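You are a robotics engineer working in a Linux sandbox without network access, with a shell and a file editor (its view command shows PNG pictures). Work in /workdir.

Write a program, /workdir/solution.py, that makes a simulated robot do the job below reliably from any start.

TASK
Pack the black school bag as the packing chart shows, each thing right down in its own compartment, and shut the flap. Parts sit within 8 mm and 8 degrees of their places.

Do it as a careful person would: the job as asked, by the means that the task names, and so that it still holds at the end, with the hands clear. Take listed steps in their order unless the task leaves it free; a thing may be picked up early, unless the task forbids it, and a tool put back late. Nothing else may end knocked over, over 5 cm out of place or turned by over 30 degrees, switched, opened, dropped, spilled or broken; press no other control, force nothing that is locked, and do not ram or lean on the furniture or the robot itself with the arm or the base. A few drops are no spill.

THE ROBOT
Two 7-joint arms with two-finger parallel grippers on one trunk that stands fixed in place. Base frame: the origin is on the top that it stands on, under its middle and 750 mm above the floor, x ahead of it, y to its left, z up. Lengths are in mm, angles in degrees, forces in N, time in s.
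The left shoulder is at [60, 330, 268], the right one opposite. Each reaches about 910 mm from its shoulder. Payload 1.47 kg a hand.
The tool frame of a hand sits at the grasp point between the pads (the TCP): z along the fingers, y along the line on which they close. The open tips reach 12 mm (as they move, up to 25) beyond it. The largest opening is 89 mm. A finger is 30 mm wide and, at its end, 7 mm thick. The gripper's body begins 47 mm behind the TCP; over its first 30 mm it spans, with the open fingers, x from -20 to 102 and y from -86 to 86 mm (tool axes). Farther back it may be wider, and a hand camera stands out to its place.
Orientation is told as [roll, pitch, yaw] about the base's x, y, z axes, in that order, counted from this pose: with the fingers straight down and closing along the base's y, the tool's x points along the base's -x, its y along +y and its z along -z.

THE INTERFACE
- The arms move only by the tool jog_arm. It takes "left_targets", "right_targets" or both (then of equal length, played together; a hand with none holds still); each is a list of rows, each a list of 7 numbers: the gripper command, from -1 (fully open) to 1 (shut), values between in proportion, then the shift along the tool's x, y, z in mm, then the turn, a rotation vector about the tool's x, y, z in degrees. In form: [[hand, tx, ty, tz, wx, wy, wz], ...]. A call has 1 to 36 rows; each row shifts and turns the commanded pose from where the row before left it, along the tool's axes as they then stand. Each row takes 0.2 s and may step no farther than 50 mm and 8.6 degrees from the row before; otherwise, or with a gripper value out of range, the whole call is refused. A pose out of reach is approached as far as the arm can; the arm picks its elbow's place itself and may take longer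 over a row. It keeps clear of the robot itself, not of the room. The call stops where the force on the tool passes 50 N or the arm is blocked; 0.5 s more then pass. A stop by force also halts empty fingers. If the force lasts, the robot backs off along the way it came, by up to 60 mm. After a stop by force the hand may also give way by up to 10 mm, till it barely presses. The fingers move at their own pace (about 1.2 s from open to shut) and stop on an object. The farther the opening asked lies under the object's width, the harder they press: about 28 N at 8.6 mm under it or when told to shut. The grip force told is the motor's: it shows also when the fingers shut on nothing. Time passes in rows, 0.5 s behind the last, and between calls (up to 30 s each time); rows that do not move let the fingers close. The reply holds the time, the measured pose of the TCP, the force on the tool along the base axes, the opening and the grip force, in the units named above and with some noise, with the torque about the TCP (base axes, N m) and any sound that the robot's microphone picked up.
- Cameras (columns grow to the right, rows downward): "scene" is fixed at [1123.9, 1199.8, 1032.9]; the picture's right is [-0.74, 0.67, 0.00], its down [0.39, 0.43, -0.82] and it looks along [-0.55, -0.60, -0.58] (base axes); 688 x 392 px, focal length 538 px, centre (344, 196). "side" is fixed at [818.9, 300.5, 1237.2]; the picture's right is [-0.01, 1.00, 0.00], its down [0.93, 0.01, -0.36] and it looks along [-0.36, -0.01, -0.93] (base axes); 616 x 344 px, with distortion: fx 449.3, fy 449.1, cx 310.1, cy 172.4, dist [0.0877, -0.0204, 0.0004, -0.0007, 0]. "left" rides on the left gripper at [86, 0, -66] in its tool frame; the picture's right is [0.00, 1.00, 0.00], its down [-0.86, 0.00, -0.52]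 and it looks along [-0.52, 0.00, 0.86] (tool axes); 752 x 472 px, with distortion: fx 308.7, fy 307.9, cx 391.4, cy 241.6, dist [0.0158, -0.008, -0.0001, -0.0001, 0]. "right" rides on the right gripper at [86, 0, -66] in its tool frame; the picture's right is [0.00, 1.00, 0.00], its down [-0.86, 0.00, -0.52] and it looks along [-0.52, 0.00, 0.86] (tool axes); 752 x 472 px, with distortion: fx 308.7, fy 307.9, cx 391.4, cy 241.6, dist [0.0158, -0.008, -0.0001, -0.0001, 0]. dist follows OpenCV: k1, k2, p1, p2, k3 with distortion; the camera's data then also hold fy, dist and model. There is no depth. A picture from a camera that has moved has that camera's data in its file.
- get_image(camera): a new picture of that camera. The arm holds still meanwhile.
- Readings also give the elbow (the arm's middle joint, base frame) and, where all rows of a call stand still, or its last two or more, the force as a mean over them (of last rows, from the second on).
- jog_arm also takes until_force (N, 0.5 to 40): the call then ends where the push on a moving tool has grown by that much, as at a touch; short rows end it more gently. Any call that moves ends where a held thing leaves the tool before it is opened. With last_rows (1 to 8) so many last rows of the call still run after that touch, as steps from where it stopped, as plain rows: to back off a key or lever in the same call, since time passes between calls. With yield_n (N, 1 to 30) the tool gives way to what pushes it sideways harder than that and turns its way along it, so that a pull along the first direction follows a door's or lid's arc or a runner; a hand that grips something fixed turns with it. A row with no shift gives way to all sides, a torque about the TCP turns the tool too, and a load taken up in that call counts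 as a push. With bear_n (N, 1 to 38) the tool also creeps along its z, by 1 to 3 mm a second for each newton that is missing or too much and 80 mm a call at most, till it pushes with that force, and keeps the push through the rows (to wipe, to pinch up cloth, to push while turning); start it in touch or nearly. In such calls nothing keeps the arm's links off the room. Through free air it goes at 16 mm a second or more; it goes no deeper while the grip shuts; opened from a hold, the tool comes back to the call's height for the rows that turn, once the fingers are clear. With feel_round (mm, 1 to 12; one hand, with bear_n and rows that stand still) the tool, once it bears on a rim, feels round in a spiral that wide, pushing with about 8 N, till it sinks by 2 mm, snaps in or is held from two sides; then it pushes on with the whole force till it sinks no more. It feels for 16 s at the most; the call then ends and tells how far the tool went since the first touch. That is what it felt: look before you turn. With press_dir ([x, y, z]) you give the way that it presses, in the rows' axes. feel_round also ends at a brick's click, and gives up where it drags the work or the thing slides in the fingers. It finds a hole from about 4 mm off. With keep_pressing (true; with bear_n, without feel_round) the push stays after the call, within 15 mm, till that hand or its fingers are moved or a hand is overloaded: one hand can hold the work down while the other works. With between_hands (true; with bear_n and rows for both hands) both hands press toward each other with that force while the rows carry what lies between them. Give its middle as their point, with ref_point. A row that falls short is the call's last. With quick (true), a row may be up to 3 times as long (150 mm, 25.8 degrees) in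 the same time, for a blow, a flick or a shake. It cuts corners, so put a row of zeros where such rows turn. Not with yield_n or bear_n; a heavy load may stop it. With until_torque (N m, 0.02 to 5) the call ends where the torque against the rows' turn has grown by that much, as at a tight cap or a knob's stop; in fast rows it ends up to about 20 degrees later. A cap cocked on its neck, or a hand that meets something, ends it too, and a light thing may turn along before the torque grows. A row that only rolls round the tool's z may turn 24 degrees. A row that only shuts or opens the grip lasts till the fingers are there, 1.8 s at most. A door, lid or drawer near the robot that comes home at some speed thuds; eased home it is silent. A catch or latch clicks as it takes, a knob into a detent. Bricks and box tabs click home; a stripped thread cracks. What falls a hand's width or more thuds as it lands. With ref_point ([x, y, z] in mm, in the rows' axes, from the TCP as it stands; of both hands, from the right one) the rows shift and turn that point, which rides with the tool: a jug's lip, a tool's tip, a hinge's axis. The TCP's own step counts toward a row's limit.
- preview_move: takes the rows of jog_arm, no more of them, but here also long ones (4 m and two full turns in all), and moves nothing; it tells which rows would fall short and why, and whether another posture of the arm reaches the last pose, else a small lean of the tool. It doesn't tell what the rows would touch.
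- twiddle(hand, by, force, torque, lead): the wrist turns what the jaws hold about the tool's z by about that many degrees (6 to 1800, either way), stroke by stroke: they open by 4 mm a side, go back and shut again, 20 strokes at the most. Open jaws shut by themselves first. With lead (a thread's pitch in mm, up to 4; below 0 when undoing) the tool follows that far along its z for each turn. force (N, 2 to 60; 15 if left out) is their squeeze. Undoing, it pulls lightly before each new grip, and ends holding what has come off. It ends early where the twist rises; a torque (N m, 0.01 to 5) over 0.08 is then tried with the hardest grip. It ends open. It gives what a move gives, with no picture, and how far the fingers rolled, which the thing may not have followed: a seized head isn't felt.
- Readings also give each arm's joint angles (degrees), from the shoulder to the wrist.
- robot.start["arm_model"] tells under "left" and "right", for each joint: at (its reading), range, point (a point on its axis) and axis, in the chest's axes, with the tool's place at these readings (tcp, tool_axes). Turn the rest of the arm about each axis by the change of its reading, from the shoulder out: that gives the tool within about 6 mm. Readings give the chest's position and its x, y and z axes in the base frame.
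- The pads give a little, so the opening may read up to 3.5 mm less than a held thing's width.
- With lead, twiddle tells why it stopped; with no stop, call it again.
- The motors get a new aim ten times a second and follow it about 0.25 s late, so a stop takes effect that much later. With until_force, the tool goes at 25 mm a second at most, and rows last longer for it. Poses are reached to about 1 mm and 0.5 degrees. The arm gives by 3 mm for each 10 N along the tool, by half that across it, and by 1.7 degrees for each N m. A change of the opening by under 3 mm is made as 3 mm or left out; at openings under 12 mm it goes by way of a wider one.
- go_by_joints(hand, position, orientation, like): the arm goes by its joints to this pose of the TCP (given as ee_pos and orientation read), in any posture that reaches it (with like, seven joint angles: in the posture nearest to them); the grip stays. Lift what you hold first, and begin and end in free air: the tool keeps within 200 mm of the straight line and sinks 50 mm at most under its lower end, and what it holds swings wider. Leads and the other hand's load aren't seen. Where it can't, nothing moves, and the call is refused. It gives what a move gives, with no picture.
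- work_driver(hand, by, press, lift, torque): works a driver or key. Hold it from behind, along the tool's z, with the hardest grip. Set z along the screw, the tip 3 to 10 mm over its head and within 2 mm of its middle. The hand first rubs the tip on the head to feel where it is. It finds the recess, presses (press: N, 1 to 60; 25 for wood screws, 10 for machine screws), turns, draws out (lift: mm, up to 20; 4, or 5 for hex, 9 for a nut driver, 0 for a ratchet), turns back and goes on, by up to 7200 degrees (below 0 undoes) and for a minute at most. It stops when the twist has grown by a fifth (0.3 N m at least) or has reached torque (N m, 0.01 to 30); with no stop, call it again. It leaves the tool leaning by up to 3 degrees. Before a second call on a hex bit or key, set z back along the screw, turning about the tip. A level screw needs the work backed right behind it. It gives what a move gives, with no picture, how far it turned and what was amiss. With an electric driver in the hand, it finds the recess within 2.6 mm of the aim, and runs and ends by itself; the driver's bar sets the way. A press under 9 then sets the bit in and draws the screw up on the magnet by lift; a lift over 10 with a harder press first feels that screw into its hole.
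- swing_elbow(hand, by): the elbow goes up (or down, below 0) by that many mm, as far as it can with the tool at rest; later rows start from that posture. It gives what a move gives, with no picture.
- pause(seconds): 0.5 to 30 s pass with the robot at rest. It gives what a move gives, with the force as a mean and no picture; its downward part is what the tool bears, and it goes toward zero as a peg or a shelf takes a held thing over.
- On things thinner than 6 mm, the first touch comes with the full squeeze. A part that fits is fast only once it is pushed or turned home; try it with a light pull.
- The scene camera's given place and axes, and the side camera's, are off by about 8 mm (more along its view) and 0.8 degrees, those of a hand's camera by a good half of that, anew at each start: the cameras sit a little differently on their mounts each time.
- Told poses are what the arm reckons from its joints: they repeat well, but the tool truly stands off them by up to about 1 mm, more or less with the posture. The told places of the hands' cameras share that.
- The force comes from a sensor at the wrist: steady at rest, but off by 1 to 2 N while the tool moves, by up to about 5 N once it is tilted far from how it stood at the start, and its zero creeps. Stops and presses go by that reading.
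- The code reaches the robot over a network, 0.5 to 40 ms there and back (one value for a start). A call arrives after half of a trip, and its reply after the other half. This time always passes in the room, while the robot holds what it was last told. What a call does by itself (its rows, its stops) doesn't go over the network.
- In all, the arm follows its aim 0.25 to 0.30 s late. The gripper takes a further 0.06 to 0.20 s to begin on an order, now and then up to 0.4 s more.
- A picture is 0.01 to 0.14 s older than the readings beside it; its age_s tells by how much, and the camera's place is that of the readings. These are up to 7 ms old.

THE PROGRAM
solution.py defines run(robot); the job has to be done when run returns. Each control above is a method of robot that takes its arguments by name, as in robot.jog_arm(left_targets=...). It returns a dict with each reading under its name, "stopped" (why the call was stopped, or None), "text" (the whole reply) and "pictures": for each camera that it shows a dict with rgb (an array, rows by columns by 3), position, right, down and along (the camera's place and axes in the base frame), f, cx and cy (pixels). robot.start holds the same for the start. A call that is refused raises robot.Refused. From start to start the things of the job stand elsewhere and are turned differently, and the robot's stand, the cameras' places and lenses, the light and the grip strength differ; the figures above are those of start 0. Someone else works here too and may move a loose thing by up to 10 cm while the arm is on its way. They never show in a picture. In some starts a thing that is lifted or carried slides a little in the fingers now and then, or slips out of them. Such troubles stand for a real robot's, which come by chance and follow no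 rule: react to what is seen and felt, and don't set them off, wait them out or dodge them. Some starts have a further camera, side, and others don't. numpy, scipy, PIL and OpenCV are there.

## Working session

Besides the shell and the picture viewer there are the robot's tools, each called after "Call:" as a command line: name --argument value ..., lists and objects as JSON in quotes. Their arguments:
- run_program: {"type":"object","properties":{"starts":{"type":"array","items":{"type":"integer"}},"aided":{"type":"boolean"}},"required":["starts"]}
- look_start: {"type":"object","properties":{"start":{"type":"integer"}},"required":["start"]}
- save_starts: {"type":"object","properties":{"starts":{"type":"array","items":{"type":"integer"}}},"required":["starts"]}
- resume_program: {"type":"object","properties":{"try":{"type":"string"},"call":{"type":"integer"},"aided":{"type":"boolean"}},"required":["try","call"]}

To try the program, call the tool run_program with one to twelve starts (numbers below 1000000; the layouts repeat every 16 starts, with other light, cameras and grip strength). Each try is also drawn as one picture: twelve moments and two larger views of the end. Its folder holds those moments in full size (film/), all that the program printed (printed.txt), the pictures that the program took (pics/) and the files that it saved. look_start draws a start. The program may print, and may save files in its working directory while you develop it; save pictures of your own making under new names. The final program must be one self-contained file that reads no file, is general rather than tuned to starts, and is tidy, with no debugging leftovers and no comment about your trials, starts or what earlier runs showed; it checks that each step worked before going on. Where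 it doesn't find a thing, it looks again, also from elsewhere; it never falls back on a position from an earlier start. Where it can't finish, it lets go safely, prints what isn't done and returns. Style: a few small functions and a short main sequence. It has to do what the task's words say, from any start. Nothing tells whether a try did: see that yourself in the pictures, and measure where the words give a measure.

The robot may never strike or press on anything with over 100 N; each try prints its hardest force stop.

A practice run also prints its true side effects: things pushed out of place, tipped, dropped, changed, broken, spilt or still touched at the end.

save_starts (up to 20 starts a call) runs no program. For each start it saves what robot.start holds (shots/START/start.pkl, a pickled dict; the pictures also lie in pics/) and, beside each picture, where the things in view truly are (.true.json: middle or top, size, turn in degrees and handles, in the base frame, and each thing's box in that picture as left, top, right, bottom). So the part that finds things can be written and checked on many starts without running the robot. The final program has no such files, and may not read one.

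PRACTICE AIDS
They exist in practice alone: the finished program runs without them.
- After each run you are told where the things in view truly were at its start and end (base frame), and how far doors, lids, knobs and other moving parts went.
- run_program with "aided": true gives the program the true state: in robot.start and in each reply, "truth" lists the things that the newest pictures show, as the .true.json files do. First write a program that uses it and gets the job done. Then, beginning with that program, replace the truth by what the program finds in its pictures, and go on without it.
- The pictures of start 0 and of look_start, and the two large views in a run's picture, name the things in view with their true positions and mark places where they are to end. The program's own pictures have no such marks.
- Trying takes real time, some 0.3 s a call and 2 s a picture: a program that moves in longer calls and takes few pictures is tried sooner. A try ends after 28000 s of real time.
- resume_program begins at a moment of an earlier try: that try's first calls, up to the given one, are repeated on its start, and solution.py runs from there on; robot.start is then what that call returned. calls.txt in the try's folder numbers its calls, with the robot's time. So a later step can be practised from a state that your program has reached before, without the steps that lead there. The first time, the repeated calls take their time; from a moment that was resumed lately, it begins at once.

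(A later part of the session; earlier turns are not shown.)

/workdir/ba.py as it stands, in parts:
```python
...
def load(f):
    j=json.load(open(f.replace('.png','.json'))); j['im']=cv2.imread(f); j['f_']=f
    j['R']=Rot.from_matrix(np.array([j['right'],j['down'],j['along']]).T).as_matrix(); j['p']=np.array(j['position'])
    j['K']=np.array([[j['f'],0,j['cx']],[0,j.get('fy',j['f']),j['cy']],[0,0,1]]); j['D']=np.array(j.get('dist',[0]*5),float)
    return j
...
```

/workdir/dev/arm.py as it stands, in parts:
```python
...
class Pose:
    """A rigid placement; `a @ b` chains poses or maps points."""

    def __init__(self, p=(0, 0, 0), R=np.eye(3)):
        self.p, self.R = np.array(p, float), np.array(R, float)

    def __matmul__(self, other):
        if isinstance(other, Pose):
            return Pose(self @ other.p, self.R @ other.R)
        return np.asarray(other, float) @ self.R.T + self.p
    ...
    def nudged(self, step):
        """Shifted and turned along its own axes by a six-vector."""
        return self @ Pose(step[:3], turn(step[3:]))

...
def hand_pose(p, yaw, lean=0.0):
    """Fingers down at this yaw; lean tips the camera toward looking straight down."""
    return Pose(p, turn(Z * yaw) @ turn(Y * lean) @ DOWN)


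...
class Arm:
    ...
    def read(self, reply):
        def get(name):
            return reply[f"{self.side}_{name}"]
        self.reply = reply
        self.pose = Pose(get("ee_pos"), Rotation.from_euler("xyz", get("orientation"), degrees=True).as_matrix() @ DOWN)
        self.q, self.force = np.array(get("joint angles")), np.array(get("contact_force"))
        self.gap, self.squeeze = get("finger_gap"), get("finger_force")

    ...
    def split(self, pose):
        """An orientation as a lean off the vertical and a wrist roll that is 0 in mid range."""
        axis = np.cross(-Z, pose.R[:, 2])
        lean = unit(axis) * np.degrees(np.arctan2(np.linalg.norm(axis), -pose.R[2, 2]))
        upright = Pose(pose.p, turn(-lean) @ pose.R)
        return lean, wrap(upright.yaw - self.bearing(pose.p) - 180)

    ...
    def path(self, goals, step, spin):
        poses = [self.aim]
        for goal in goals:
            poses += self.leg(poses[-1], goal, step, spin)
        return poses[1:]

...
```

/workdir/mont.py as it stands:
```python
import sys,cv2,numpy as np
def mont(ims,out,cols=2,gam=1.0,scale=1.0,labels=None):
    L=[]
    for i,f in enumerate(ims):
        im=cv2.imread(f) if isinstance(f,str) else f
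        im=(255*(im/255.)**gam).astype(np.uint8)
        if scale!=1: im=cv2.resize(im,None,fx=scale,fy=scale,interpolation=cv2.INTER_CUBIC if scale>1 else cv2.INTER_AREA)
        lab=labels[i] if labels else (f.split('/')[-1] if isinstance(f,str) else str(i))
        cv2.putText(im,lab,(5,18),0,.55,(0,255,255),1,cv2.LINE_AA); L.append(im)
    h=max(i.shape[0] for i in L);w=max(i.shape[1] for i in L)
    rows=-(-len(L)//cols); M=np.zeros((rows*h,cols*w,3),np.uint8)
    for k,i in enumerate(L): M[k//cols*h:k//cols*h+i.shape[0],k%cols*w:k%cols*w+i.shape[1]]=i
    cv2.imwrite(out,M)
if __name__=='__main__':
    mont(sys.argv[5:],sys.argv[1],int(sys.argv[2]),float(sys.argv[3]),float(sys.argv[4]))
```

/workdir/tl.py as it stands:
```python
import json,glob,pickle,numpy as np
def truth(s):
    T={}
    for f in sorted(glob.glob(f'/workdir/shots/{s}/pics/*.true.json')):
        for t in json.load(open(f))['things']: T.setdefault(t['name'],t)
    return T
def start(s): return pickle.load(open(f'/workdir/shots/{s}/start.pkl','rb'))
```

```bash
cd /workdir; mv dev/arm.py dev/arm_old.py; cat > dev/p1_geo.py <<'E'
"""Packs the school bag as its chart shows and shuts the flap.

Things are found by fitting models of their edges to the pictures of the hand cameras.
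Lengths are in mm and angles in degrees. A thing's own x is its thickness, toward the front.
"""
from itertools import product

import cv2
import numpy as np
from numpy.linalg import norm
from scipy.spatial.transform import Rotation

X, Y, Z = np.eye(3)
DOWN = np.diag([-1.0, 1.0, -1.0])       # the tool's axes at orientation zero
FULL_GAP = 89.0


class Trouble(Exception):
    """A step did not work."""


# ---------------------------------------------------------------- geometry

def unit(v):
    return v / (norm(v, axis=-1, keepdims=True) + 1e-12)


def turn(degrees):
    """The rotation matrix of a rotation vector."""
    return cv2.Rodrigues(np.radians(np.asarray(degrees, float)))[0]


def turn_of(R):
    return Rotation.from_matrix(R).as_rotvec(degrees=True)


def wrap(angle):
    return (angle + 180.0) % 360.0 - 180.0


def grid(*spans):
    """All combinations of values, each axis given as (reach either way, spacing) or 0."""
    axes = [np.arange(-(s[0] // s[1]), s[0] // s[1] + 1) * s[1] if s else [0.0] for s in spans]
    return np.stack(np.meshgrid(*axes, indexing="ij"), -1).reshape(-1, len(spans)).astype(np.float32)


class Pose:
    """A rigid placement; `a @ b` chains poses or maps points."""

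    def __init__(self, p=(0, 0, 0), R=np.eye(3)):
        self.p, self.R = np.array(p, float), np.array(R, float)

    def __matmul__(self, other):
        if isinstance(other, Pose):
            return Pose(self @ other.p, self.R @ other.R)
        return np.asarray(other, float) @ self.R.T + self.p

    def inv(self):
        return Pose(-self.R.T @ self.p, self.R.T)

    def shifted(self, by):
        return Pose(self.p + by, self.R)

    def raised(self, by):
        return self.shifted(Z * by)

    def at_height(self, z):
        return self.raised(z - self.p[2])

    def nudged(self, step):
        """Shifted and turned along its own axes by a six-vector."""
        return self @ Pose(step[:3], turn(step[3:]))

    def step_to(self, other):
        rel = self.inv() @ other
        return np.r_[rel.p, turn_of(rel.R)]

    def near(self, other, distance, angle):
        step = self.step_to(other)
        return norm(step[:3]) < distance and norm(step[3:]) < angle

    @property
    def yaw(self):
        return np.degrees(np.arctan2(-self.R[0, 1], self.R[1, 1]))


def hand_pose(p, yaw, lean=0.0):
    """Fingers down at this yaw; lean tips the camera toward looking straight down."""
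    return Pose(p, turn(Z * yaw) @ turn(Y * lean) @ DOWN)


def solids(pose, boxes, radius=0.0):
    """Boxes (low and high corner) as rows of centre, three axes, half size and a padding radius."""
    boxes = np.array(boxes, float).reshape(-1, 2, 3)
    return np.c_[pose @ boxes.mean(1), np.tile(pose.R.T.ravel(), (len(boxes), 1)),
                 abs(boxes[:, 1] - boxes[:, 0]) / 2, radius * np.ones(len(boxes))]


def balls(centres, radii):
    return solids(Pose(), np.stack([centres, centres], 1), np.array(radii))


def clearance(a, b):
    """A lower bound of the least distance between two sets of solids."""
    apart = a[:, None, :3] - b[:, :3]
    axes_a, axes_b = a[:, 3:12].reshape(-1, 3, 3), b[:, 3:12].reshape(-1, 3, 3)
    local = np.einsum("ijk,jak->ija", apart, axes_b)
    outside = local - np.clip(local, -b[:, 12:15], b[:, 12:15])
    rough = norm(outside, axis=2) - (norm(a[:, 12:15], axis=1) + a[:, 15])[:, None] - b[:, 15]
    i, j = np.nonzero(rough < 60)
    if not len(i):
        return 60.0
    A, B = axes_a[i], axes_b[j]
    ways = unit(np.concatenate([A, B, np.cross(A[:, :, None], B[:, None]).reshape(-1, 9, 3), outside[i, j, None] @ B], 1))
    gaps = (abs(ways @ apart[i, j, :, None]) - abs(ways @ A.swapaxes(1, 2)) @ a[i, 12:15, None]
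            - abs(ways @ B.swapaxes(1, 2)) @ b[j, 12:15, None])[..., 0]
    return min(60.0, (gaps.max(1) - a[i, 15] - b[j, 15]).min())


def hidden(eye, points, blockers):
    """Which points lie behind one of these solids."""
    axes, half = blockers[:, 3:12].reshape(-1, 3, 3), blockers[:, 12:15] + blockers[:, 15:]
    origin = np.einsum("jak,jk->ja", axes, eye - blockers[:, :3])
    rays = ((points - eye) @ axes.reshape(-1, 3).T).reshape(len(points), len(axes), 3) + 1e-9
    enter, leave = (-half * np.sign(rays) - origin) / rays, (half * np.sign(rays) - origin) / rays
    enter, leave = enter.max(2), leave.min(2)
    return ((enter < leave) & (enter > 0) & (enter < 1)).any(1)

E
cat > dev/p2_models.py <<'E'

# ---------------------------------------------------------------- models of the things

def edge(a, b, face, other_face, rounding=0.0, shade=0.0):
    """Samples along an edge; shade tells whether `face` is lighter (1) or darker (-1) than what lies past it."""
    a, b = np.array(a, float), np.array(b, float)
    count = max(1, int(norm(b - a) / 5))
    points = a + np.outer(np.arange(count) + 0.5, b - a) / count
    return np.c_[points, np.tile(np.r_[unit(b - a), face, other_face, rounding, shade], (count, 1))]


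def box_edges(low, high, rounding=0.0, only=None, shade=0.0):
    """The edges of a box; `only` lists the pairs of faces whose edges are wanted."""
    middle, half = (np.array(high) + low) / 2, (np.array(high) - low) / 2 - rounding
    pairs = only or [(s * a, t * b) for a, b in ((Z, X), (Z, Y), (X, Y)) for s, t in product((1, -1), repeat=2)]
    ends = [(middle + (a + b) * half, np.cross(a, b) * half) for a, b in pairs]
    return np.vstack([edge(at - along, at + along, a, b, rounding, shade) for (at, along), (a, b) in zip(ends, pairs)])


def tube_edges(radius, low, high, rounding):
    """The sides and rims of a cylinder round z."""
    rows = [edge(Z * (low + rounding), Z * (high - rounding), a, b, radius) for a, b in product((X, -X), (Y, -Y))]
    for angle, (z, cap) in product(range(0, 360, 12), ((low + rounding, -Z), (high - rounding, Z))):
        out, along, _ = turn(Z * angle).T
        at = out * (radius - rounding) + Z * z
        rows.append(edge(at - along, at + along, cap, out, rounding))
    return np.vstack(rows)


class Thing:
    """A rigid model: its edges, the boxes that fill it and its pose, once that is known."""

    def __init__(self, name, edges, boxes):
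        self.name, self.edges, self.boxes = name, edges, np.array(boxes, float)
        self.pose = None

    def solids(self, padding=0.0):
        return solids(self.pose, self.boxes, padding)


class Item(Thing):
    """One of the things to pack; place is the middle of its compartment's floor in the bag."""

    def __init__(self, name, size, place, rounding=0.0):
        self.size = np.array(size, float)
        half = self.size / 2
        super().__init__(name, box_edges(-half, half, rounding), [(-half, half)])
        self.place = Pose(place).raised(half[2])
        self.width = self.size[0]


def make_flask():
    flask = Item("teal flask", (55, 55, 156), (-25, 119.5, 4))
    flask.edges = np.vstack([tube_edges(27.5, -78, 44, 6), tube_edges(22, 50, 78, 3)])
    flask.width = 44.0
    return flask


def make_items():
    """The things in the order in which they are packed: the low ones first."""
    return [Item("red dictionary", (32, 140, 100), (56, -78, 40.6)),
            Item("pencil tin", (24, 82, 160), (56.3, 41.6, 4), 4),
            Item("flowered pencil case", (32, 54, 158), (30, 119.5, 4), 7),
            make_flask(),
            Item("green exercise book", (7, 226, 144), (22.3, -33.5, 4)),
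            Item("beige reading book", (17, 226, 150), (0.4, -33.5, 4)),
            Item("white magazine", (7, 226, 156), (-21.5, -33.5, 4)),
            Item("document case", (18, 228, 162), (-44, -33.5, 4), 2)]


def make_bag():
    """The bag without its flap: x to its front, the origin under its middle."""
    back, front, right, left = (Z, -X), (Z, X), (Z, -Y), (Z, Y)
    dividers = [((x - 3, -150.6, 0), (x + 3, 83.9, top), [back, front, right])
                for x, top in ((-30, 124), (-13.1, 119), (13.9, 114), (30.8, 109))]
    dividers += [((-54.4, 83.9, 0), (77, 87.9, 115), [right, left, back]),
                 ((4.9, 87.9, 0), (10.9, 151, 110), [back, front, left]),
                 ((49, 87.9, 0), (77, 151, 100), [back, left]),
                 ((33.8, -4.7, 0), (77, -0.7, 105), [right, left]),
                 ((33.8, -0.7, 0), (41.2, 83.9, 105), [front]),
                 ((71.4, -0.7, 0), (77, 83.9, 105), [back]),
                 ((33.8, -151, 0), (77, -4.7, 40.6), [right])]
    edges = [box_edges(low, high, only=sides, shade=1) for low, high, sides in dividers]
    walls = [((-59, -151, 0), (-55, 151, 174)), ((78, -151, 0), (82, 151, 117))]
    for side in (Y, -Y):
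        walls.append((side * 151 - X * 59, side * 155 + (82, 0, 173)))
        edges += [edge(side * 154 + (-54, 0, 172), side * 154 + (76, 0, 172), up, -side, 1.5, 1) for up in (Z,)]
        edges += [edge(side * 155 + a, side * 155 + b, side, beyond, shade=-1) for a, b, beyond in
                  (((-55, 0, 0), (78, 0, 0), -Z),)]
    edges.append(edge((82, -150, 0), (82, 150, 0), X, -Z, shade=-1))
    pocket = ((82, -108, 20), (94.5, 108, 90))
    return Thing("school bag", np.vstack(edges), walls + [d[:2] for d in dividers] + [pocket])


def make_flap():
    """The flap, the origin on its hinge; shut, it runs along x and its lip hangs down in front."""
    panel, lip = ((0, -155, -2), (147, 155, 2)), ((143, -155, -81), (147, 155, 0))
    edges = [box_edges(*panel, only=list(product((Z, -Z), (Y, -Y))), shade=-1),
             box_edges(*lip, only=list(product((X, -X), (Y, -Y, -Z))), shade=-1)]
    return Thing("flap", np.vstack(edges), [panel, lip])


def flap_pose(bag, angle):
    return bag @ Pose((-59, 0, 177), turn(-Y * angle))


def tip_reach(gap):
    """How far the finger tips reach beyond the TCP at this opening."""
    return np.sqrt(55.0 ** 2 - (gap / 2 - 9) ** 2) - 30.0


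def hand_boxes(gap):
    tip, inner, knuckle = tip_reach(gap), gap / 2, max(60, gap / 2 + 42)
    fingers = [((-15, s * inner, tip - end), (15, s * (inner + thick), tip - begin))
               for s in (1, -1) for begin, end, thick in ((0, 8, 7), (8, 45, 13))]
    return fingers + [((-18, -knuckle, -80), (18, knuckle, tip - 42)),
                      ((-38, -52, -160), (38, 52, -55)), ((38, -30, -115), (102, 30, -47))]

E
cat > dev/p3_vision.py <<'E'

# ---------------------------------------------------------------- fitting models to pictures

ON_TABLE = np.array([5, 5, 0.01, 0.01, 0.01, 3])        # how far a pose may give in a fit
STANDING = np.array([5, 5, 1, 1, 0.3, 3])
FREE = np.array([5, 5, 5, 3, 3, 3])
POSTURE_SLACK = np.array([0.3, 0.3, 0.3, 0.07, 0.07, 0.07])


class Mount:
    """How a camera sits off its told place, and how sure that is."""

    def __init__(self):
        self.step = np.zeros(6)
        self.information = np.diag(np.array([6, 6, 6, 0.6, 0.6, 0.6]) ** -2.0)


class View:
    """A picture with its camera, and the parts of the robot that may hide things in it."""

    def __init__(self, picture, mount, blockers):
        axes = np.array([picture["right"], picture["down"], picture["along"]]).T
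        self.told = Pose(picture["position"], Rotation.from_matrix(axes).as_matrix())
        self.mount, self.slack, self.blockers = mount, np.zeros(6), blockers
        self.focus = np.array([picture["f"], picture.get("fy", picture["f"])])
        self.centre = np.array([picture["cx"], picture["cy"]]) - 0.5
        self.bend = picture.get("dist", [0, 0])[:2]
        self.rgb = picture["rgb"].astype(np.float32)
        tone = cv2.GaussianBlur(100 * (self.rgb / np.percentile(self.rgb, 80)) ** np.float32(0.7), (0, 0), 0.6).astype(np.float32)
        self.slopes = [cv2.Sobel(tone, cv2.CV_32F, *way, scale=1 / 8) for way in ((1, 0), (0, 1))]

    @property
    def pose(self):
        return self.told.nudged(self.mount.step + self.slack)

    def pixels(self, local):
        """Where points of the camera's frame show, and which of them are in the picture."""
        flat = local[..., :2] / np.maximum(local[..., 2:], 1)
        r2 = np.minimum((flat ** 2).sum(-1, keepdims=True), 3)
        at = flat * (1 + self.bend[0] * r2 + self.bend[1] * r2 ** 2) * self.focus + self.centre
        return at, (local[..., 2] > 25) & (at > 3).all(-1) & (at < np.array(self.rgb.shape[1::-1]) - 4).all(-1)


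def sample(image, at):
    at = at.astype(np.float32)
    return cv2.remap(image, at[..., 0], at[..., 1], cv2.INTER_LINEAR, borderMode=cv2.BORDER_REPLICATE)


class Outline:
    """The visible edge samples of a thing in one view, and the contrast found across each."""

    def __init__(self, view, thing, others, reach):
        point, along, face, other, (rounding, shade) = (*np.split(thing.edges[:, :12], 4, 1), thing.edges[:, 12:].T)
        camera = view.pose
        relative = camera.inv() @ thing.pose
        sight = unit(relative.inv().p - point)
        facing, other_facing = (face * sight).sum(1), (other * sight).sum(1)
        crease = (facing > 0) & (other_facing > 0)
        out = unit(face * abs(other_facing)[:, None] + other * abs(facing)[:, None])
        point = point + out * rounding[:, None]
        local = relative @ point
        at, seen = view.pixels(local)
        seen &= (facing * other_facing < 0) | crease & (rounding == 0) & ((np.minimum(facing, other_facing) > 0.06) | (shade > 0))
        blockers = np.vstack([view.blockers, thing.solids(-0.5 - 0.3 * rounding.max())]
                             + [o.solids(1.0) for o in others if o is not thing and o.pose is not None])
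        seen[seen] = ~hidden(camera.p, thing.pose @ point[seen], blockers)
        local, point, at, shade = local[seen], point[seen], at[seen], shade[seen]
        plane = np.cross(local, along[seen] @ relative.R.T)
        outward = np.where(facing[seen, None] > 0, other[seen], out[seen]) @ relative.R.T
        plane *= np.sign((plane * outward).sum(1, keepdims=True)) / (norm(plane[:, :2], axis=1, keepdims=True) + 1e-9)
        pull = plane * view.focus[0] / local[:, 2:]
        self.by_camera = -np.c_[pull, np.radians(np.cross(local, pull))]
        self.by_thing = np.c_[pull @ relative.R, np.radians(np.cross(point, pull @ relative.R))]
        self.view, self.thing, self.at, self.across, self.index = view, thing, at, plane[:, :2], np.flatnonzero(seen)
        self.offsets = np.arange(-reach, reach + 0.1, 0.5)
        self.contrast = self.profiles(shade) if len(at) else np.zeros((0, len(self.offsets)))

    def profiles(self, shade):
        line = self.at[:, None] + self.offsets[:, None] * self.across[:, None]
        aside = self.across[:, None, ::-1] * (1.7, -1.7)
        slope = sum(sample(image, line + k * aside) * self.across[:, axis, None, None]
                    for axis, image in enumerate(self.view.slopes) for k in (-1, 0, 1)) / 3
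        return np.where(shade[:, None] == 0, norm(slope, axis=2) / 3 ** 0.5, -shade[:, None] * slope.mean(2)).clip(0)

    def peaks(self):
        """How surely each place across each sample is the crest of an edge, from 0 to 1."""
        c = self.contrast
        crest = np.pad((c[:, 1:-1] > c[:, :-2]) & (c[:, 1:-1] >= c[:, 2:]), ((0, 0), (1, 1)))
        return crest * c ** 2 / (c ** 2 + 1.2 ** 2)

    def misses(self, spread):
        """For each sample the way to its likeliest edge, in pixels, and the trust in that."""
        peaks, rows = self.peaks(), np.arange(len(self.at))
        best = (peaks * self.contrast ** 0.5 * np.exp(-0.5 * (self.offsets / spread) ** 2)).argmax(1).clip(1, len(self.offsets) - 2)
        before, top, after = (self.contrast[rows, best + k] for k in (-1, 0, 1))
        fine = (0.5 * (after - before) / np.maximum(2 * top - before - after, 1e-6)).clip(-0.5, 0.5)
        return self.offsets[best] + 0.5 * fine, peaks[rows, best]

    def votes(self, shifts, spread):
        """How well the edges are met when the samples shift as given, one column for each trial."""
        peaks = self.peaks()
        table = np.zeros_like(peaks, np.float32)
        for k in range(-int(4 * spread), int(4 * spread) + 1):
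            table = np.maximum(table, np.roll(peaks, k, 1) * np.exp(-0.125 * (k / spread) ** 2))
        table[:, [0, -1]] = 0
        column = (2 * shifts + (table.shape[1] / 2)).astype(np.int32).clip(0, table.shape[1] - 1)
        return np.take_along_axis(table, column, 1).sum(0)


def sweep(views, thing, others, steps, spread=1.5):
    """Move the thing by the one of these small steps that meets the most edges."""
    total = np.zeros(len(steps))
    for view in views:
        outline = Outline(view, thing, others, 40)
        total += outline.votes(outline.by_thing.astype(np.float32) @ steps.T, spread)
    thing.pose = thing.pose.nudged(steps[(total - 1e-3 * norm(steps, axis=1)).argmax()])


def line_up(view, thing, others):
    """Find roughly how far an uncalibrated camera is off, by the edges of one thing."""
    steps = grid((20, 2), (20, 2), (16, 4), 0, 0, (3, 1))
    outline = Outline(view, thing, others, 40)
    view.slack = view.slack + steps[outline.votes(outline.by_camera.astype(np.float32) @ steps.T, 1.5).argmax()]


def fit(views, freedoms, others, spreads=(3, 2, 1.5, 1, 1), calibrate=False):
    """Adjust the poses of things, given with their freedom, and the cameras till the edges agree."""
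    things, mounts = list(freedoms), list({view.mount: 0 for view in views})
    slot = {key: np.arange(6) + 6 * i for i, key in enumerate(things + views + mounts)}
    begun = {thing: thing.pose for thing in things} | {mount: mount.step for mount in mounts}
    prior = np.zeros((6 * len(slot),) * 2)
    for key, at in slot.items():
        prior[np.ix_(at, at)] = key.information if key in mounts else np.diag(freedoms.get(key, POSTURE_SLACK) ** -2.0)
    for spread in spreads:
        outlines = [Outline(view, thing, others, 2 * spread + 1) for view in views for thing in things]
        miss, trust = map(np.concatenate, zip(*[outline.misses(spread) for outline in outlines]))
        J, row = np.zeros((len(miss), len(prior))), 0
        for outline in outlines:
            block, row = J[row:row + len(outline.at)], row + len(outline.at)
            block[:, slot[outline.thing]] = outline.by_thing
            block[:, slot[outline.view]] = block[:, slot[outline.view.mount]] = outline.by_camera
        state = np.concatenate([begun[thing].step_to(thing.pose) for thing in things] + [view.slack for view in views]
                               + [mount.step - begun[mount] for mount in mounts])
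        step = np.zeros(len(prior))
        for _ in range(4):
            weight = 0.5 * trust / (1 + ((miss - J @ step) / (0.6 * spread)) ** 2) ** 2
            information = prior + J.T @ (J * weight[:, None])
            step = np.linalg.solve(information, J.T @ (weight * miss) - prior @ state)
        for thing in things:
            thing.pose = thing.pose.nudged(step[slot[thing]])
        for view in views:
            view.slack = view.slack + step[slot[view]]
        for mount in mounts:
            mount.step = mount.step + step[slot[mount]]
    for mount in mounts:
        if calibrate:
            mount.information = np.linalg.inv(np.linalg.inv(information)[np.ix_(slot[mount], slot[mount])])
        else:
            for view in views:
                view.slack = view.slack + (mount.step - begun[mount]) * (view.mount is mount)
            mount.step = begun[mount]


def support(views, thing, others):
    """The share of the thing's visible edges that the pictures bear out."""
    found = [Outline(view, thing, others, 3).misses(1.0) for view in views]
    miss, trust = map(np.concatenate, zip(*found))
    return (trust * (abs(miss) < 1.0)).sum() / (len(miss) + 10)

E
cat > vt.py <<'E'
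# dev helpers for vision tests
import glob,json,time,pickle,sys
for f in ('p1_geo','p2_models','p3_vision'): exec(open(f'/workdir/dev/{f}.py').read())
from mont import mont
np.set_printoptions(precision=2,suppress=True,linewidth=200)
CAM=Pose([86,0,-66],Rotation.from_matrix(np.array([[0,1,0],[-.857,0,-.515],[-.515,0,.857]]).T).as_matrix())
def pic(f):
    j=json.load(open(f.replace('.png','.json'))); j['rgb']=cv2.imread(f)[...,::-1].copy(); return j
def view(f,mount,gap=89):
    v=View(pic(f),mount,None); v.blockers=solids(v.told@CAM.inv(),hand_boxes(gap)[:-1],2.0); v.file=f; return v
def draw(v,things,others=None,scale=2,gam=.7):
    im=cv2.resize((255*(v.rgb[...,::-1]/255.)**gam).astype(np.uint8),None,fx=scale,fy=scale,interpolation=cv2.INTER_CUBIC)
    for t in things:
        o=Outline(v,t,others or things,3); m,tr=o.misses(1.)
        for a,mi,w in zip(o.at,m,tr):
            cv2.circle(im,tuple(int(x) for x in ((a+.5)*scale-.5)*16),18,(0,255,0) if abs(mi)<1 and w>.4 else (0,0,255),-1,cv2.LINE_AA,4)
    return im
NAMES={'red dictionary':'red dictionary','pencil tin':'small pencil tin','teal flask':'small teal flask','document case':'frosted document case'}
def tpose(t):
    if 'bag' in t['name']: return Pose([*t['centre'][:2],0],turn(Z*(t['yaw']-90)))
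    if t.get('tilt',0)>60: return Pose(t['centre'],turn(Z*(t['yaw']-180))@np.array([[0,0,1],[-1,0,0],[0,-1,0]]).T)
    return Pose(t['centre'],turn(Z*(t['yaw']-90)))
def show(p): return f"{p.p} {turn_of(p.R)}"
E
cat > /tmp/t2.py <<'E'
import sys; sys.path.insert(0,'/workdir')
from vt import *
from tl import truth
T=truth(0); bag=make_bag(); flap=make_flap(); items=make_items()
bag.pose=tpose(T['school bag']); flap.pose=flap_pose(bag.pose,150)
for i in items: i.pose=tpose(T[NAMES.get(i.name,i.name)])
M=Mount(); V=[view(f'runs/004_start0/pics/{i:03d}_left.png',M) for i in [2,4,7,9,11,14,16,18,25,28,33]]
al=[bag,flap]+items
t=time.time()
for v in V: line_up(v,bag,al); print(v.slack)
print(time.time()-t)
fit(V,{bag:ON_TABLE},al,calibrate=True); print(time.time()-t)
print(show(bag.pose),M.step,np.diag(np.linalg.inv(M.information))**.5)
for v in V: print(v.slack,support([v],bag,al))
flap.pose=flap_pose(bag.pose,150)
mont([draw(v,al) for v in (V[0],V[2],V[6],V[9])],'v/a.png',2,1,.65)
E
python /tmp/t2.py
```

```text
[-2.  4. -4.  0.  0.  0.]
[ -2.   6. -12.   0.   0.   0.]
[ 0.  6. -8.  0.  0.  0.]
[ -2.   6. -12.   0.   0.   0.]
[ -2.   8. -12.   0.   0.   0.]
[-2.  6. -8.  0.  0.  0.]
[ -2.   6. -12.   0.   0.   0.]
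[  0.   6. -12.   0.   0.   0.]
[-2.  4. -8.  0.  0.  0.]
[  0.   6. -12.   0.   0.   0.]
[  0.   8. -12.   0.   0.   0.]
2.218043088912964
2.5101821422576904
[339.49 228.07  -0.  ] [-0.    0.   -0.54] [ -1.89   6.76 -10.17   0.09   0.16  -0.29] [0.45 0.48 0.26 0.08 0.08 0.1 ]
[ 0.03 -0.04  0.02  0.01  0.01  0.02] 0.714861991192731
[ 0.01  0.04  0.02 -0.02  0.01  0.  ] 0.7106519063000113
[ 0.05 -0.1   0.04  0.03  0.02 -0.02] 0.7003470223476744
[-0.08  0.04 -0.04 -0.01 -0.03 -0.01] 0.6512461907411725
[-0.    0.35  0.07 -0.08 -0.02  0.03] 0.7007045586535945
[-0.08 -0.19  0.06  0.04 -0.03  0.01] 0.6959611305197531
[ 0.05 -0.    0.03 -0.    0.01 -0.01] 0.9158107299958151
[ 0.15  0.13 -0.03 -0.04  0.04 -0.02] 0.8687845220412295
[ 0.02 -0.01 -0.04  0.02  0.01  0.01] 0.8516596171135514
[ 0.09 -0.12 -0.07  0.02  0.04 -0.02] 0.8112632644213286
[-0.23 -0.07 -0.08  0.03 -0.05 -0.01] 0.6292940748375674
```

View /workdir/v/a.png

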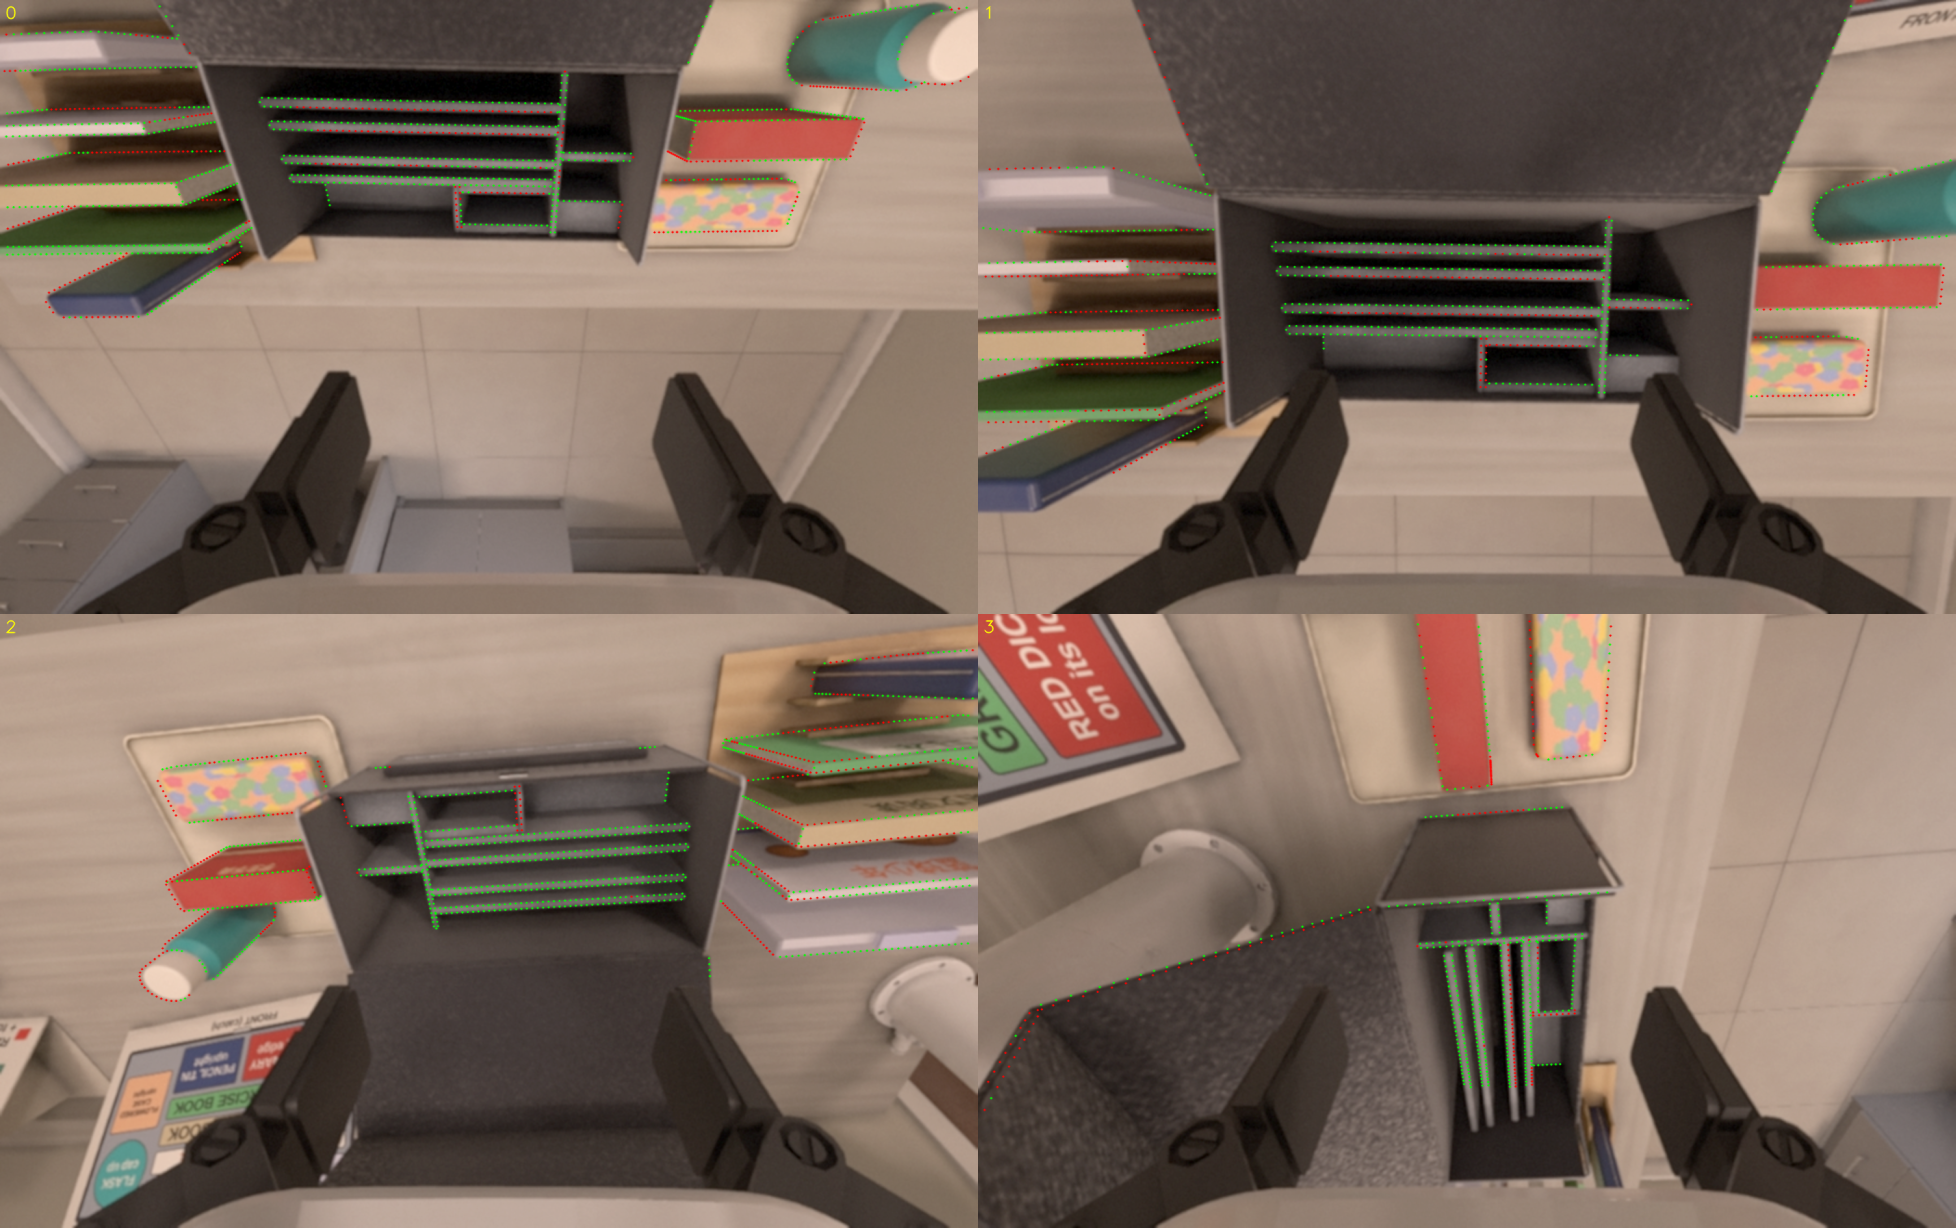

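```bash
cd /workdir; python - <<'E'
import re
s=open('dev/p2_models.py').read()
a=s.index("def make_bag"); b=s.index("def make_flap")
s=s[:a]+'''def make_bag():
    """The bag without its flap: x to its front, the origin under its middle."""
    back, front, right, left = (Z, -X), (Z, X), (Z, -Y), (Z, Y)
    dividers = [((x - 3, -151, 0), (x + 3, 84, top), [back, front, right])
                for x, top in ((-30, 124), (-13, 119), (14, 114), (31, 109))]
    dividers += [((-55, 84, 0), (78, 88, 115), [right, left, back]),
                 ((5, 88, 0), (11, 151, 110), [back, front, left]),
                 ((49, 88, 0), (78, 151, 100), [back, left]),
                 ((34, -6, 0), (78, -2, 105), [right, left]),
                 ((34, -2, 0), (41, 84, 105), [front]),
                 ((71, -2, 0), (78, 84, 105), [back]),
                 ((34, -151, 0), (78, -6, 40.6), [right])]
    edges = [box_edges(low, high, only=sides, shade=1) for low, high, sides in dividers]
    walls = [((-59, -151, 0), (-55, 151, 174)), ((78, -151, 0), (82, 151, 117))]
    for side in (Y, -Y):
        walls.append((side * 151 - X * 59, side * 155 + (82, 0, 172)))
        edges += [edge(side * 154 + (-54, 0, 173), side * 154 + (76, 0, 173), *faces, 1.5, 1)
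                  for faces in ((Z, side), (Z, -side))]
        edges += [edge(side * 155 - X * 55, side * 155 + X * 78, side, -Z, shade=-1)]
    edges.append(edge((82, -150, 0), (82, 150, 0), X, -Z, shade=-1))
    pocket = ((82, -108, 20), (94.5, 108, 90))
    return Thing("school bag", np.vstack(edges), walls + [d[:2] for d in dividers] + [pocket])


'''+s[b:]
a=s.index("def hand_boxes")
s=s[:a]+'''def hand_boxes(gap):
    tip, inner = tip_reach(gap), gap / 2
    fingers = [((-15, s * inner, tip - end), (15, s * (inner + thick), tip - begin))
               for s in (1, -1) for begin, end, thick in ((0, 8, 7), (8, 45, 13), (42, tip + 80, max(42, 60 - inner)))]
    return fingers + [((-20, -52, -80), (20, 52, -55)), ((-38, -52, -160), (38, 52, -68)), ((38, -30, -115), (102, 30, -47))]

'''
open('dev/p2_models.py','w').write(s)
E
cat >> vt.py <<'E'
def per_edge(sets,spread=1.5):
    """sets: list of (views, thing, others); prints the offset that each edge wants"""
    acc={}
    for V,t,al in sets:
        e=t.edges; perp=e[:,:3]-e[:,3:6]*(e[:,:3]*e[:,3:6]).sum(1,keepdims=True)
        keys=[tuple(np.round(np.r_[p,n],1)+0.) for p,n in zip(perp,e[:,6:12])]
        for v in V:
            o=Outline(v,t,al,2*spread+1); m,tr=o.misses(spread)
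            for i,J,a,w in zip(o.index,o.by_thing[:,:3],m,tr): acc.setdefault(keys[i],[]).append(np.r_[J,a,w])
    for k,r in acc.items():
        r=np.array(r); J,m,tr=r[:,:3],r[:,3],r[:,4]; d=np.zeros(3)
        for sc in (2,1.5,1,.7,.5,.5):
            w=tr/(1+((m-J@d)/sc)**2)**2; H=J.T@(J*w[:,None])+.3*np.eye(3); d=np.linalg.solve(H,J.T@(w*m))
        print(np.array(k[:3]),np.array(k[3:]).astype(int),'n',len(r),'inl %.2f'%((tr*(abs(m-J@d)<.7)).mean()),'d',d,'sd',np.diag(np.linalg.inv(H))**.5*.7)
E
cat > /tmp/t2.py <<'E'
import sys; sys.path.insert(0,'/workdir')
from vt import *
from tl import truth
sets=[]
for s,d,cam,ids in ((0,'004_start0','left',[2,4,7,9,11,14,16,18,25,28,33]),(0,'004_start0','right',None),(0,'005_start0','left',None),(10,'008_start10','left',[7,10]),(10,'008_start10','right',[34,36,39,41])):
    T=truth(s); bag=make_bag(); flap=make_flap(); items=make_items()
    bag.pose=tpose(T['school bag']); flap.pose=flap_pose(bag.pose,150)
    if d.startswith('008') and cam=='right': bag.pose=bag.pose.nudged(np.array([6,0,0,0,0,-3.]))
    for i in items: i.pose=tpose(T[NAMES.get(i.name,i.name)])
    F=[f'runs/{d}/pics/{i:03d}_{cam}.png' for i in ids] if ids else sorted(glob.glob(f'runs/{d}/pics/*_{cam}.png'))[1:]
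    M=Mount(); V=[view(f,M) for f in F]
    al=[bag,flap]+items
    V=[v for v in V if len(Outline(v,bag,al,3).at)>100]
    if not V: continue
    for v in V: line_up(v,bag,al)
    fit(V,{bag:ON_TABLE},al,calibrate=True)
    print(d,cam,show(bag.pose),M.step,np.diag(np.linalg.inv(M.information))**.5,np.array([support([v],bag,al) for v in V]))
    flap.pose=flap_pose(bag.pose,150)
    sets.append((V,bag,al))
per_edge(sets); print()
per_edge([(V,al[1],al) for V,b,al in sets])
V,b,al=sets[-1]
mont([draw(v,al[:2],al) for v in V],'v/a.png',2,1,.65)
E
python /tmp/t2.py
```

```text
004_start0 left [339.48 228.    -0.  ] [-0.    0.   -0.57] [-1.86  7.05 -9.57  0.15  0.15 -0.28] [0.47 0.41 0.2  0.07 0.08 0.1 ] [0.7  0.68 0.7  0.7  0.75 0.7  0.87 0.88 0.86 0.76 0.65]
004_start0 right [339.62 227.69  -0.  ] [ 0.   -0.   -0.67] [-2.03  2.31 -0.13  0.45 -0.7  -0.23] [0.57 0.47 0.38 0.06 0.1  0.16] [0.94 0.83 0.87 0.95 0.89 0.56 0.6 ]
005_start0 left [340.   224.56  -0.  ] [ 0.   -0.   -1.19] [-0.11  3.68 -5.56 -0.24 -0.22 -0.69] [3.96 1.62 4.09 0.41 0.57 0.28] [0.81 0.82 0.82 0.82 0.82 0.82]
008_start10 left [346.01 197.97  -0.  ] [ 0.   -0.   -6.64] [-5.88  2.59  1.79  0.39 -0.34 -0.08] [1.63 1.17 0.6  0.2  0.32 0.5 ] [0.91 0.92]
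008_start10 right [351.45 201.17   0.  ] [ 0.  -0.  -9.7] [-7.69  0.46  8.25 -0.15 -0.22  0.37] [0.8  0.7  0.38 0.12 0.13 0.14] [0.92 0.91 0.94 0.82]
[-33.   0. 124.] [ 0  0  1 -1  0  0] n 1107 inl 0.95 d [ 0.   -0.    0.09] sd [0.04 1.28 0.08]
[-27.   0. 124.] [0 0 1 1 0 0] n 1107 inl 0.77 d [ 0.51 -0.    0.01] sd [0.05 1.28 0.1 ]
[   0. -151.  124.] [ 0  0  1  0 -1  0] n 16 inl 0.79 d [-0.    0.52  0.68] sd [1.28 0.55 0.53]
[-16.   0. 119.] [ 0  0  1 -1  0  0] n 1099 inl 0.96 d [-0.09  0.   -0.22] sd [0.03 1.28 0.08]
[-10.   0. 119.] [0 0 1 1 0 0] n 1098 inl 0.83 d [ 0.49 -0.    0.27] sd [0.04 1.28 0.1 ]
[   0. -151.  119.] [ 0  0  1  0 -1  0] n 16 inl 0.73 d [0.   0.5  0.42] sd [1.28 0.59 0.54]
[ 11.   0. 114.] [ 0  0  1 -1  0  0] n 1088 inl 0.95 d [-0.17 -0.    0.08] sd [0.03 1.28 0.09]
[ 17.   0. 114.] [0 0 1 1 0 0] n 1087 inl 0.78 d [0.66 0.   0.96] sd [0.04 1.28 0.11]
[   0. -151.  114.] [ 0  0  1  0 -1  0] n 17 inl 0.91 d [0.   0.68 0.31] sd [1.28 0.48 0.5 ]
[ 28.   0. 109.] [ 0  0  1 -1  0  0] n 1083 inl 0.94 d [-0.23  0.   -0.  ] sd [0.03 1.28 0.09]
[ 34.   0. 109.] [0 0 1 1 0 0] n 1086 inl 0.85 d [-0.08  0.    0.03] sd [0.03 1.28 0.1 ]
[   0. -151.  109.] [ 0  0  1  0 -1  0] n 17 inl 0.92 d [0.   0.71 0.3 ] sd [1.28 0.5  0.54]
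[  0.  84. 115.] [ 0  0  1  0 -1  0] n 522 inl 0.76 d [ 0.    0.02 -0.45] sd [1.28 0.06 0.11]
[  0.  88. 115.] [0 0 1 0 1 0] n 539 inl 0.86 d [-0.    0.45 -0.01] sd [1.28 0.05 0.09]
[-55.   0. 115.] [ 0  0  1 -1  0  0] n 22 inl 0.23 d [ 0.81  0.   -0.26] sd [0.54 1.28 0.82]
[  5.   0. 110.] [ 0  0  1 -1  0  0] n 214 inl 0.92 d [-0.28  0.   -0.08] sd [0.07 1.28 0.29]
[ 11.   0. 110.] [0 0 1 1 0 0] n 214 inl 0.78 d [0.61 0.   0.88] sd [0.09 1.28 0.36]
[  0. 151. 110.] [0 0 1 0 1 0] n 16 inl 0.76 d [-0.   -1.4  -0.78] sd [1.28 0.49 0.63]
[ 49.   0. 100.] [ 0  0  1 -1  0  0] n 188 inl 0.92 d [-0.18 -0.    0.04] sd [0.07 1.28 0.26]
[  0. 151. 100.] [0 0 1 0 1 0] n 74 inl 0.80 d [-0.   -1.66 -0.51] sd [1.28 0.25 0.33]
[  0.  -6. 105.] [ 0  0  1  0 -1  0] n 190 inl 0.79 d [ 0.   -0.48  0.36] sd [1.28 0.08 0.15]
[  0.  -2. 105.] [0 0 1 0 1 0] n 190 inl 0.66 d [-0.   -0.18  0.25] sd [1.28 0.1  0.16]
[ 41.   0. 105.] [0 0 1 1 0 0] n 374 inl 0.83 d [0.81 0.   0.58] sd [0.06 1.28 0.2 ]
[ 71.   0. 105.] [ 0  0  1 -1  0  0] n 371 inl 0.85 d [ 0.14 -0.    0.24] sd [0.05 1.28 0.23]
[   0.  -151.    40.6] [ 0  0  1  0 -1  0] n 99 inl 0.90 d [-0.    0.13 -0.08] sd [1.28 0.26 0.33]
[  0. 154. 173.] [0 0 1 0 1 0] n 278 inl 0.42 d [ 0.    0.08 -0.08] sd [1.28 0.19 0.24]
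[   0. -154.  173.] [ 0  0  1  0 -1  0] n 404 inl 0.30 d [-0.   -0.42  0.08] sd [1.28 0.15 0.17]
[   0. -154.  173.] [0 0 1 0 1 0] n 256 inl 0.87 d [-0.   -0.22  0.17] sd [1.28 0.07 0.11]
[   0. -155.    0.] [ 0 -1  0  0  0 -1] n 180 inl 0.66 d [0.   0.24 0.87] sd [1.28 0.28 0.65]
[82.  0.  0.] [ 1  0  0  0  0 -1] n 51 inl 0.41 d [ 1.01 -0.   -0.04] sd [0.3  1.28 1.17]
[  0. 154. 173.] [ 0  0  1  0 -1  0] n 50 inl 0.93 d [ 0.    0.35 -0.08] sd [1.28 0.59 1.14]
[  0. 155.   0.] [ 0  1  0  0  0 -1] n 52 inl 0.98 d [ 0.   -1.64  0.53] sd [1.28 0.37 1.23]

[  0. 155.  -2.] [ 0  0 -1  0  1  0] n 179 inl 0.79 d [0.   0.63 1.13] sd [1.28 0.06 0.1 ]
[   0. -155.   -2.] [ 0  0 -1  0 -1  0] n 384 inl 0.33 d [-0.   -0.8  -0.22] sd [1.28 0.08 0.13]
[147.   0. -81.] [ 1  0  0  0  0 -1] n 159 inl 0.10 d [-0.9  0.  -2.1] sd [0.33 1.28 0.37]
[143.   0. -81.] [-1  0  0  0  0 -1] n 163 inl 0.10 d [0.61 0.   0.91] sd [0.27 1.28 0.38]
[   0. -155.    2.] [ 0  0  1  0 -1  0] n 122 inl 0.73 d [ 0.    0.06 -0.94] sd [1.28 0.08 0.18]
[143. 155.   0.] [-1  0  0  0  1  0] n 24 inl 0.53 d [ 0.09 -0.97  0.  ] sd [0.22 0.25 1.28]
[  0. 155.   2.] [0 0 1 0 1 0] n 41 inl 0.70 d [ 0.   -0.62 -0.23] sd [1.28 0.57 1.14]
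[147. 155.   0.] [1 0 0 0 1 0] n 9 inl 0.99 d [0.34 0.36 0.  ] sd [0.93 0.88 1.28]
[ 147. -155.    0.] [ 1  0  0  0 -1  0] n 23 inl 0.82 d [ 0.04 -0.12 -0.  ] sd [0.3  0.16 1.28]
[ 143. -155.    0.] [-1  0  0  0 -1  0] n 134 inl 0.72 d [ 0.58 -1.2  -0.  ] sd [0.1  0.1  1.28]
```

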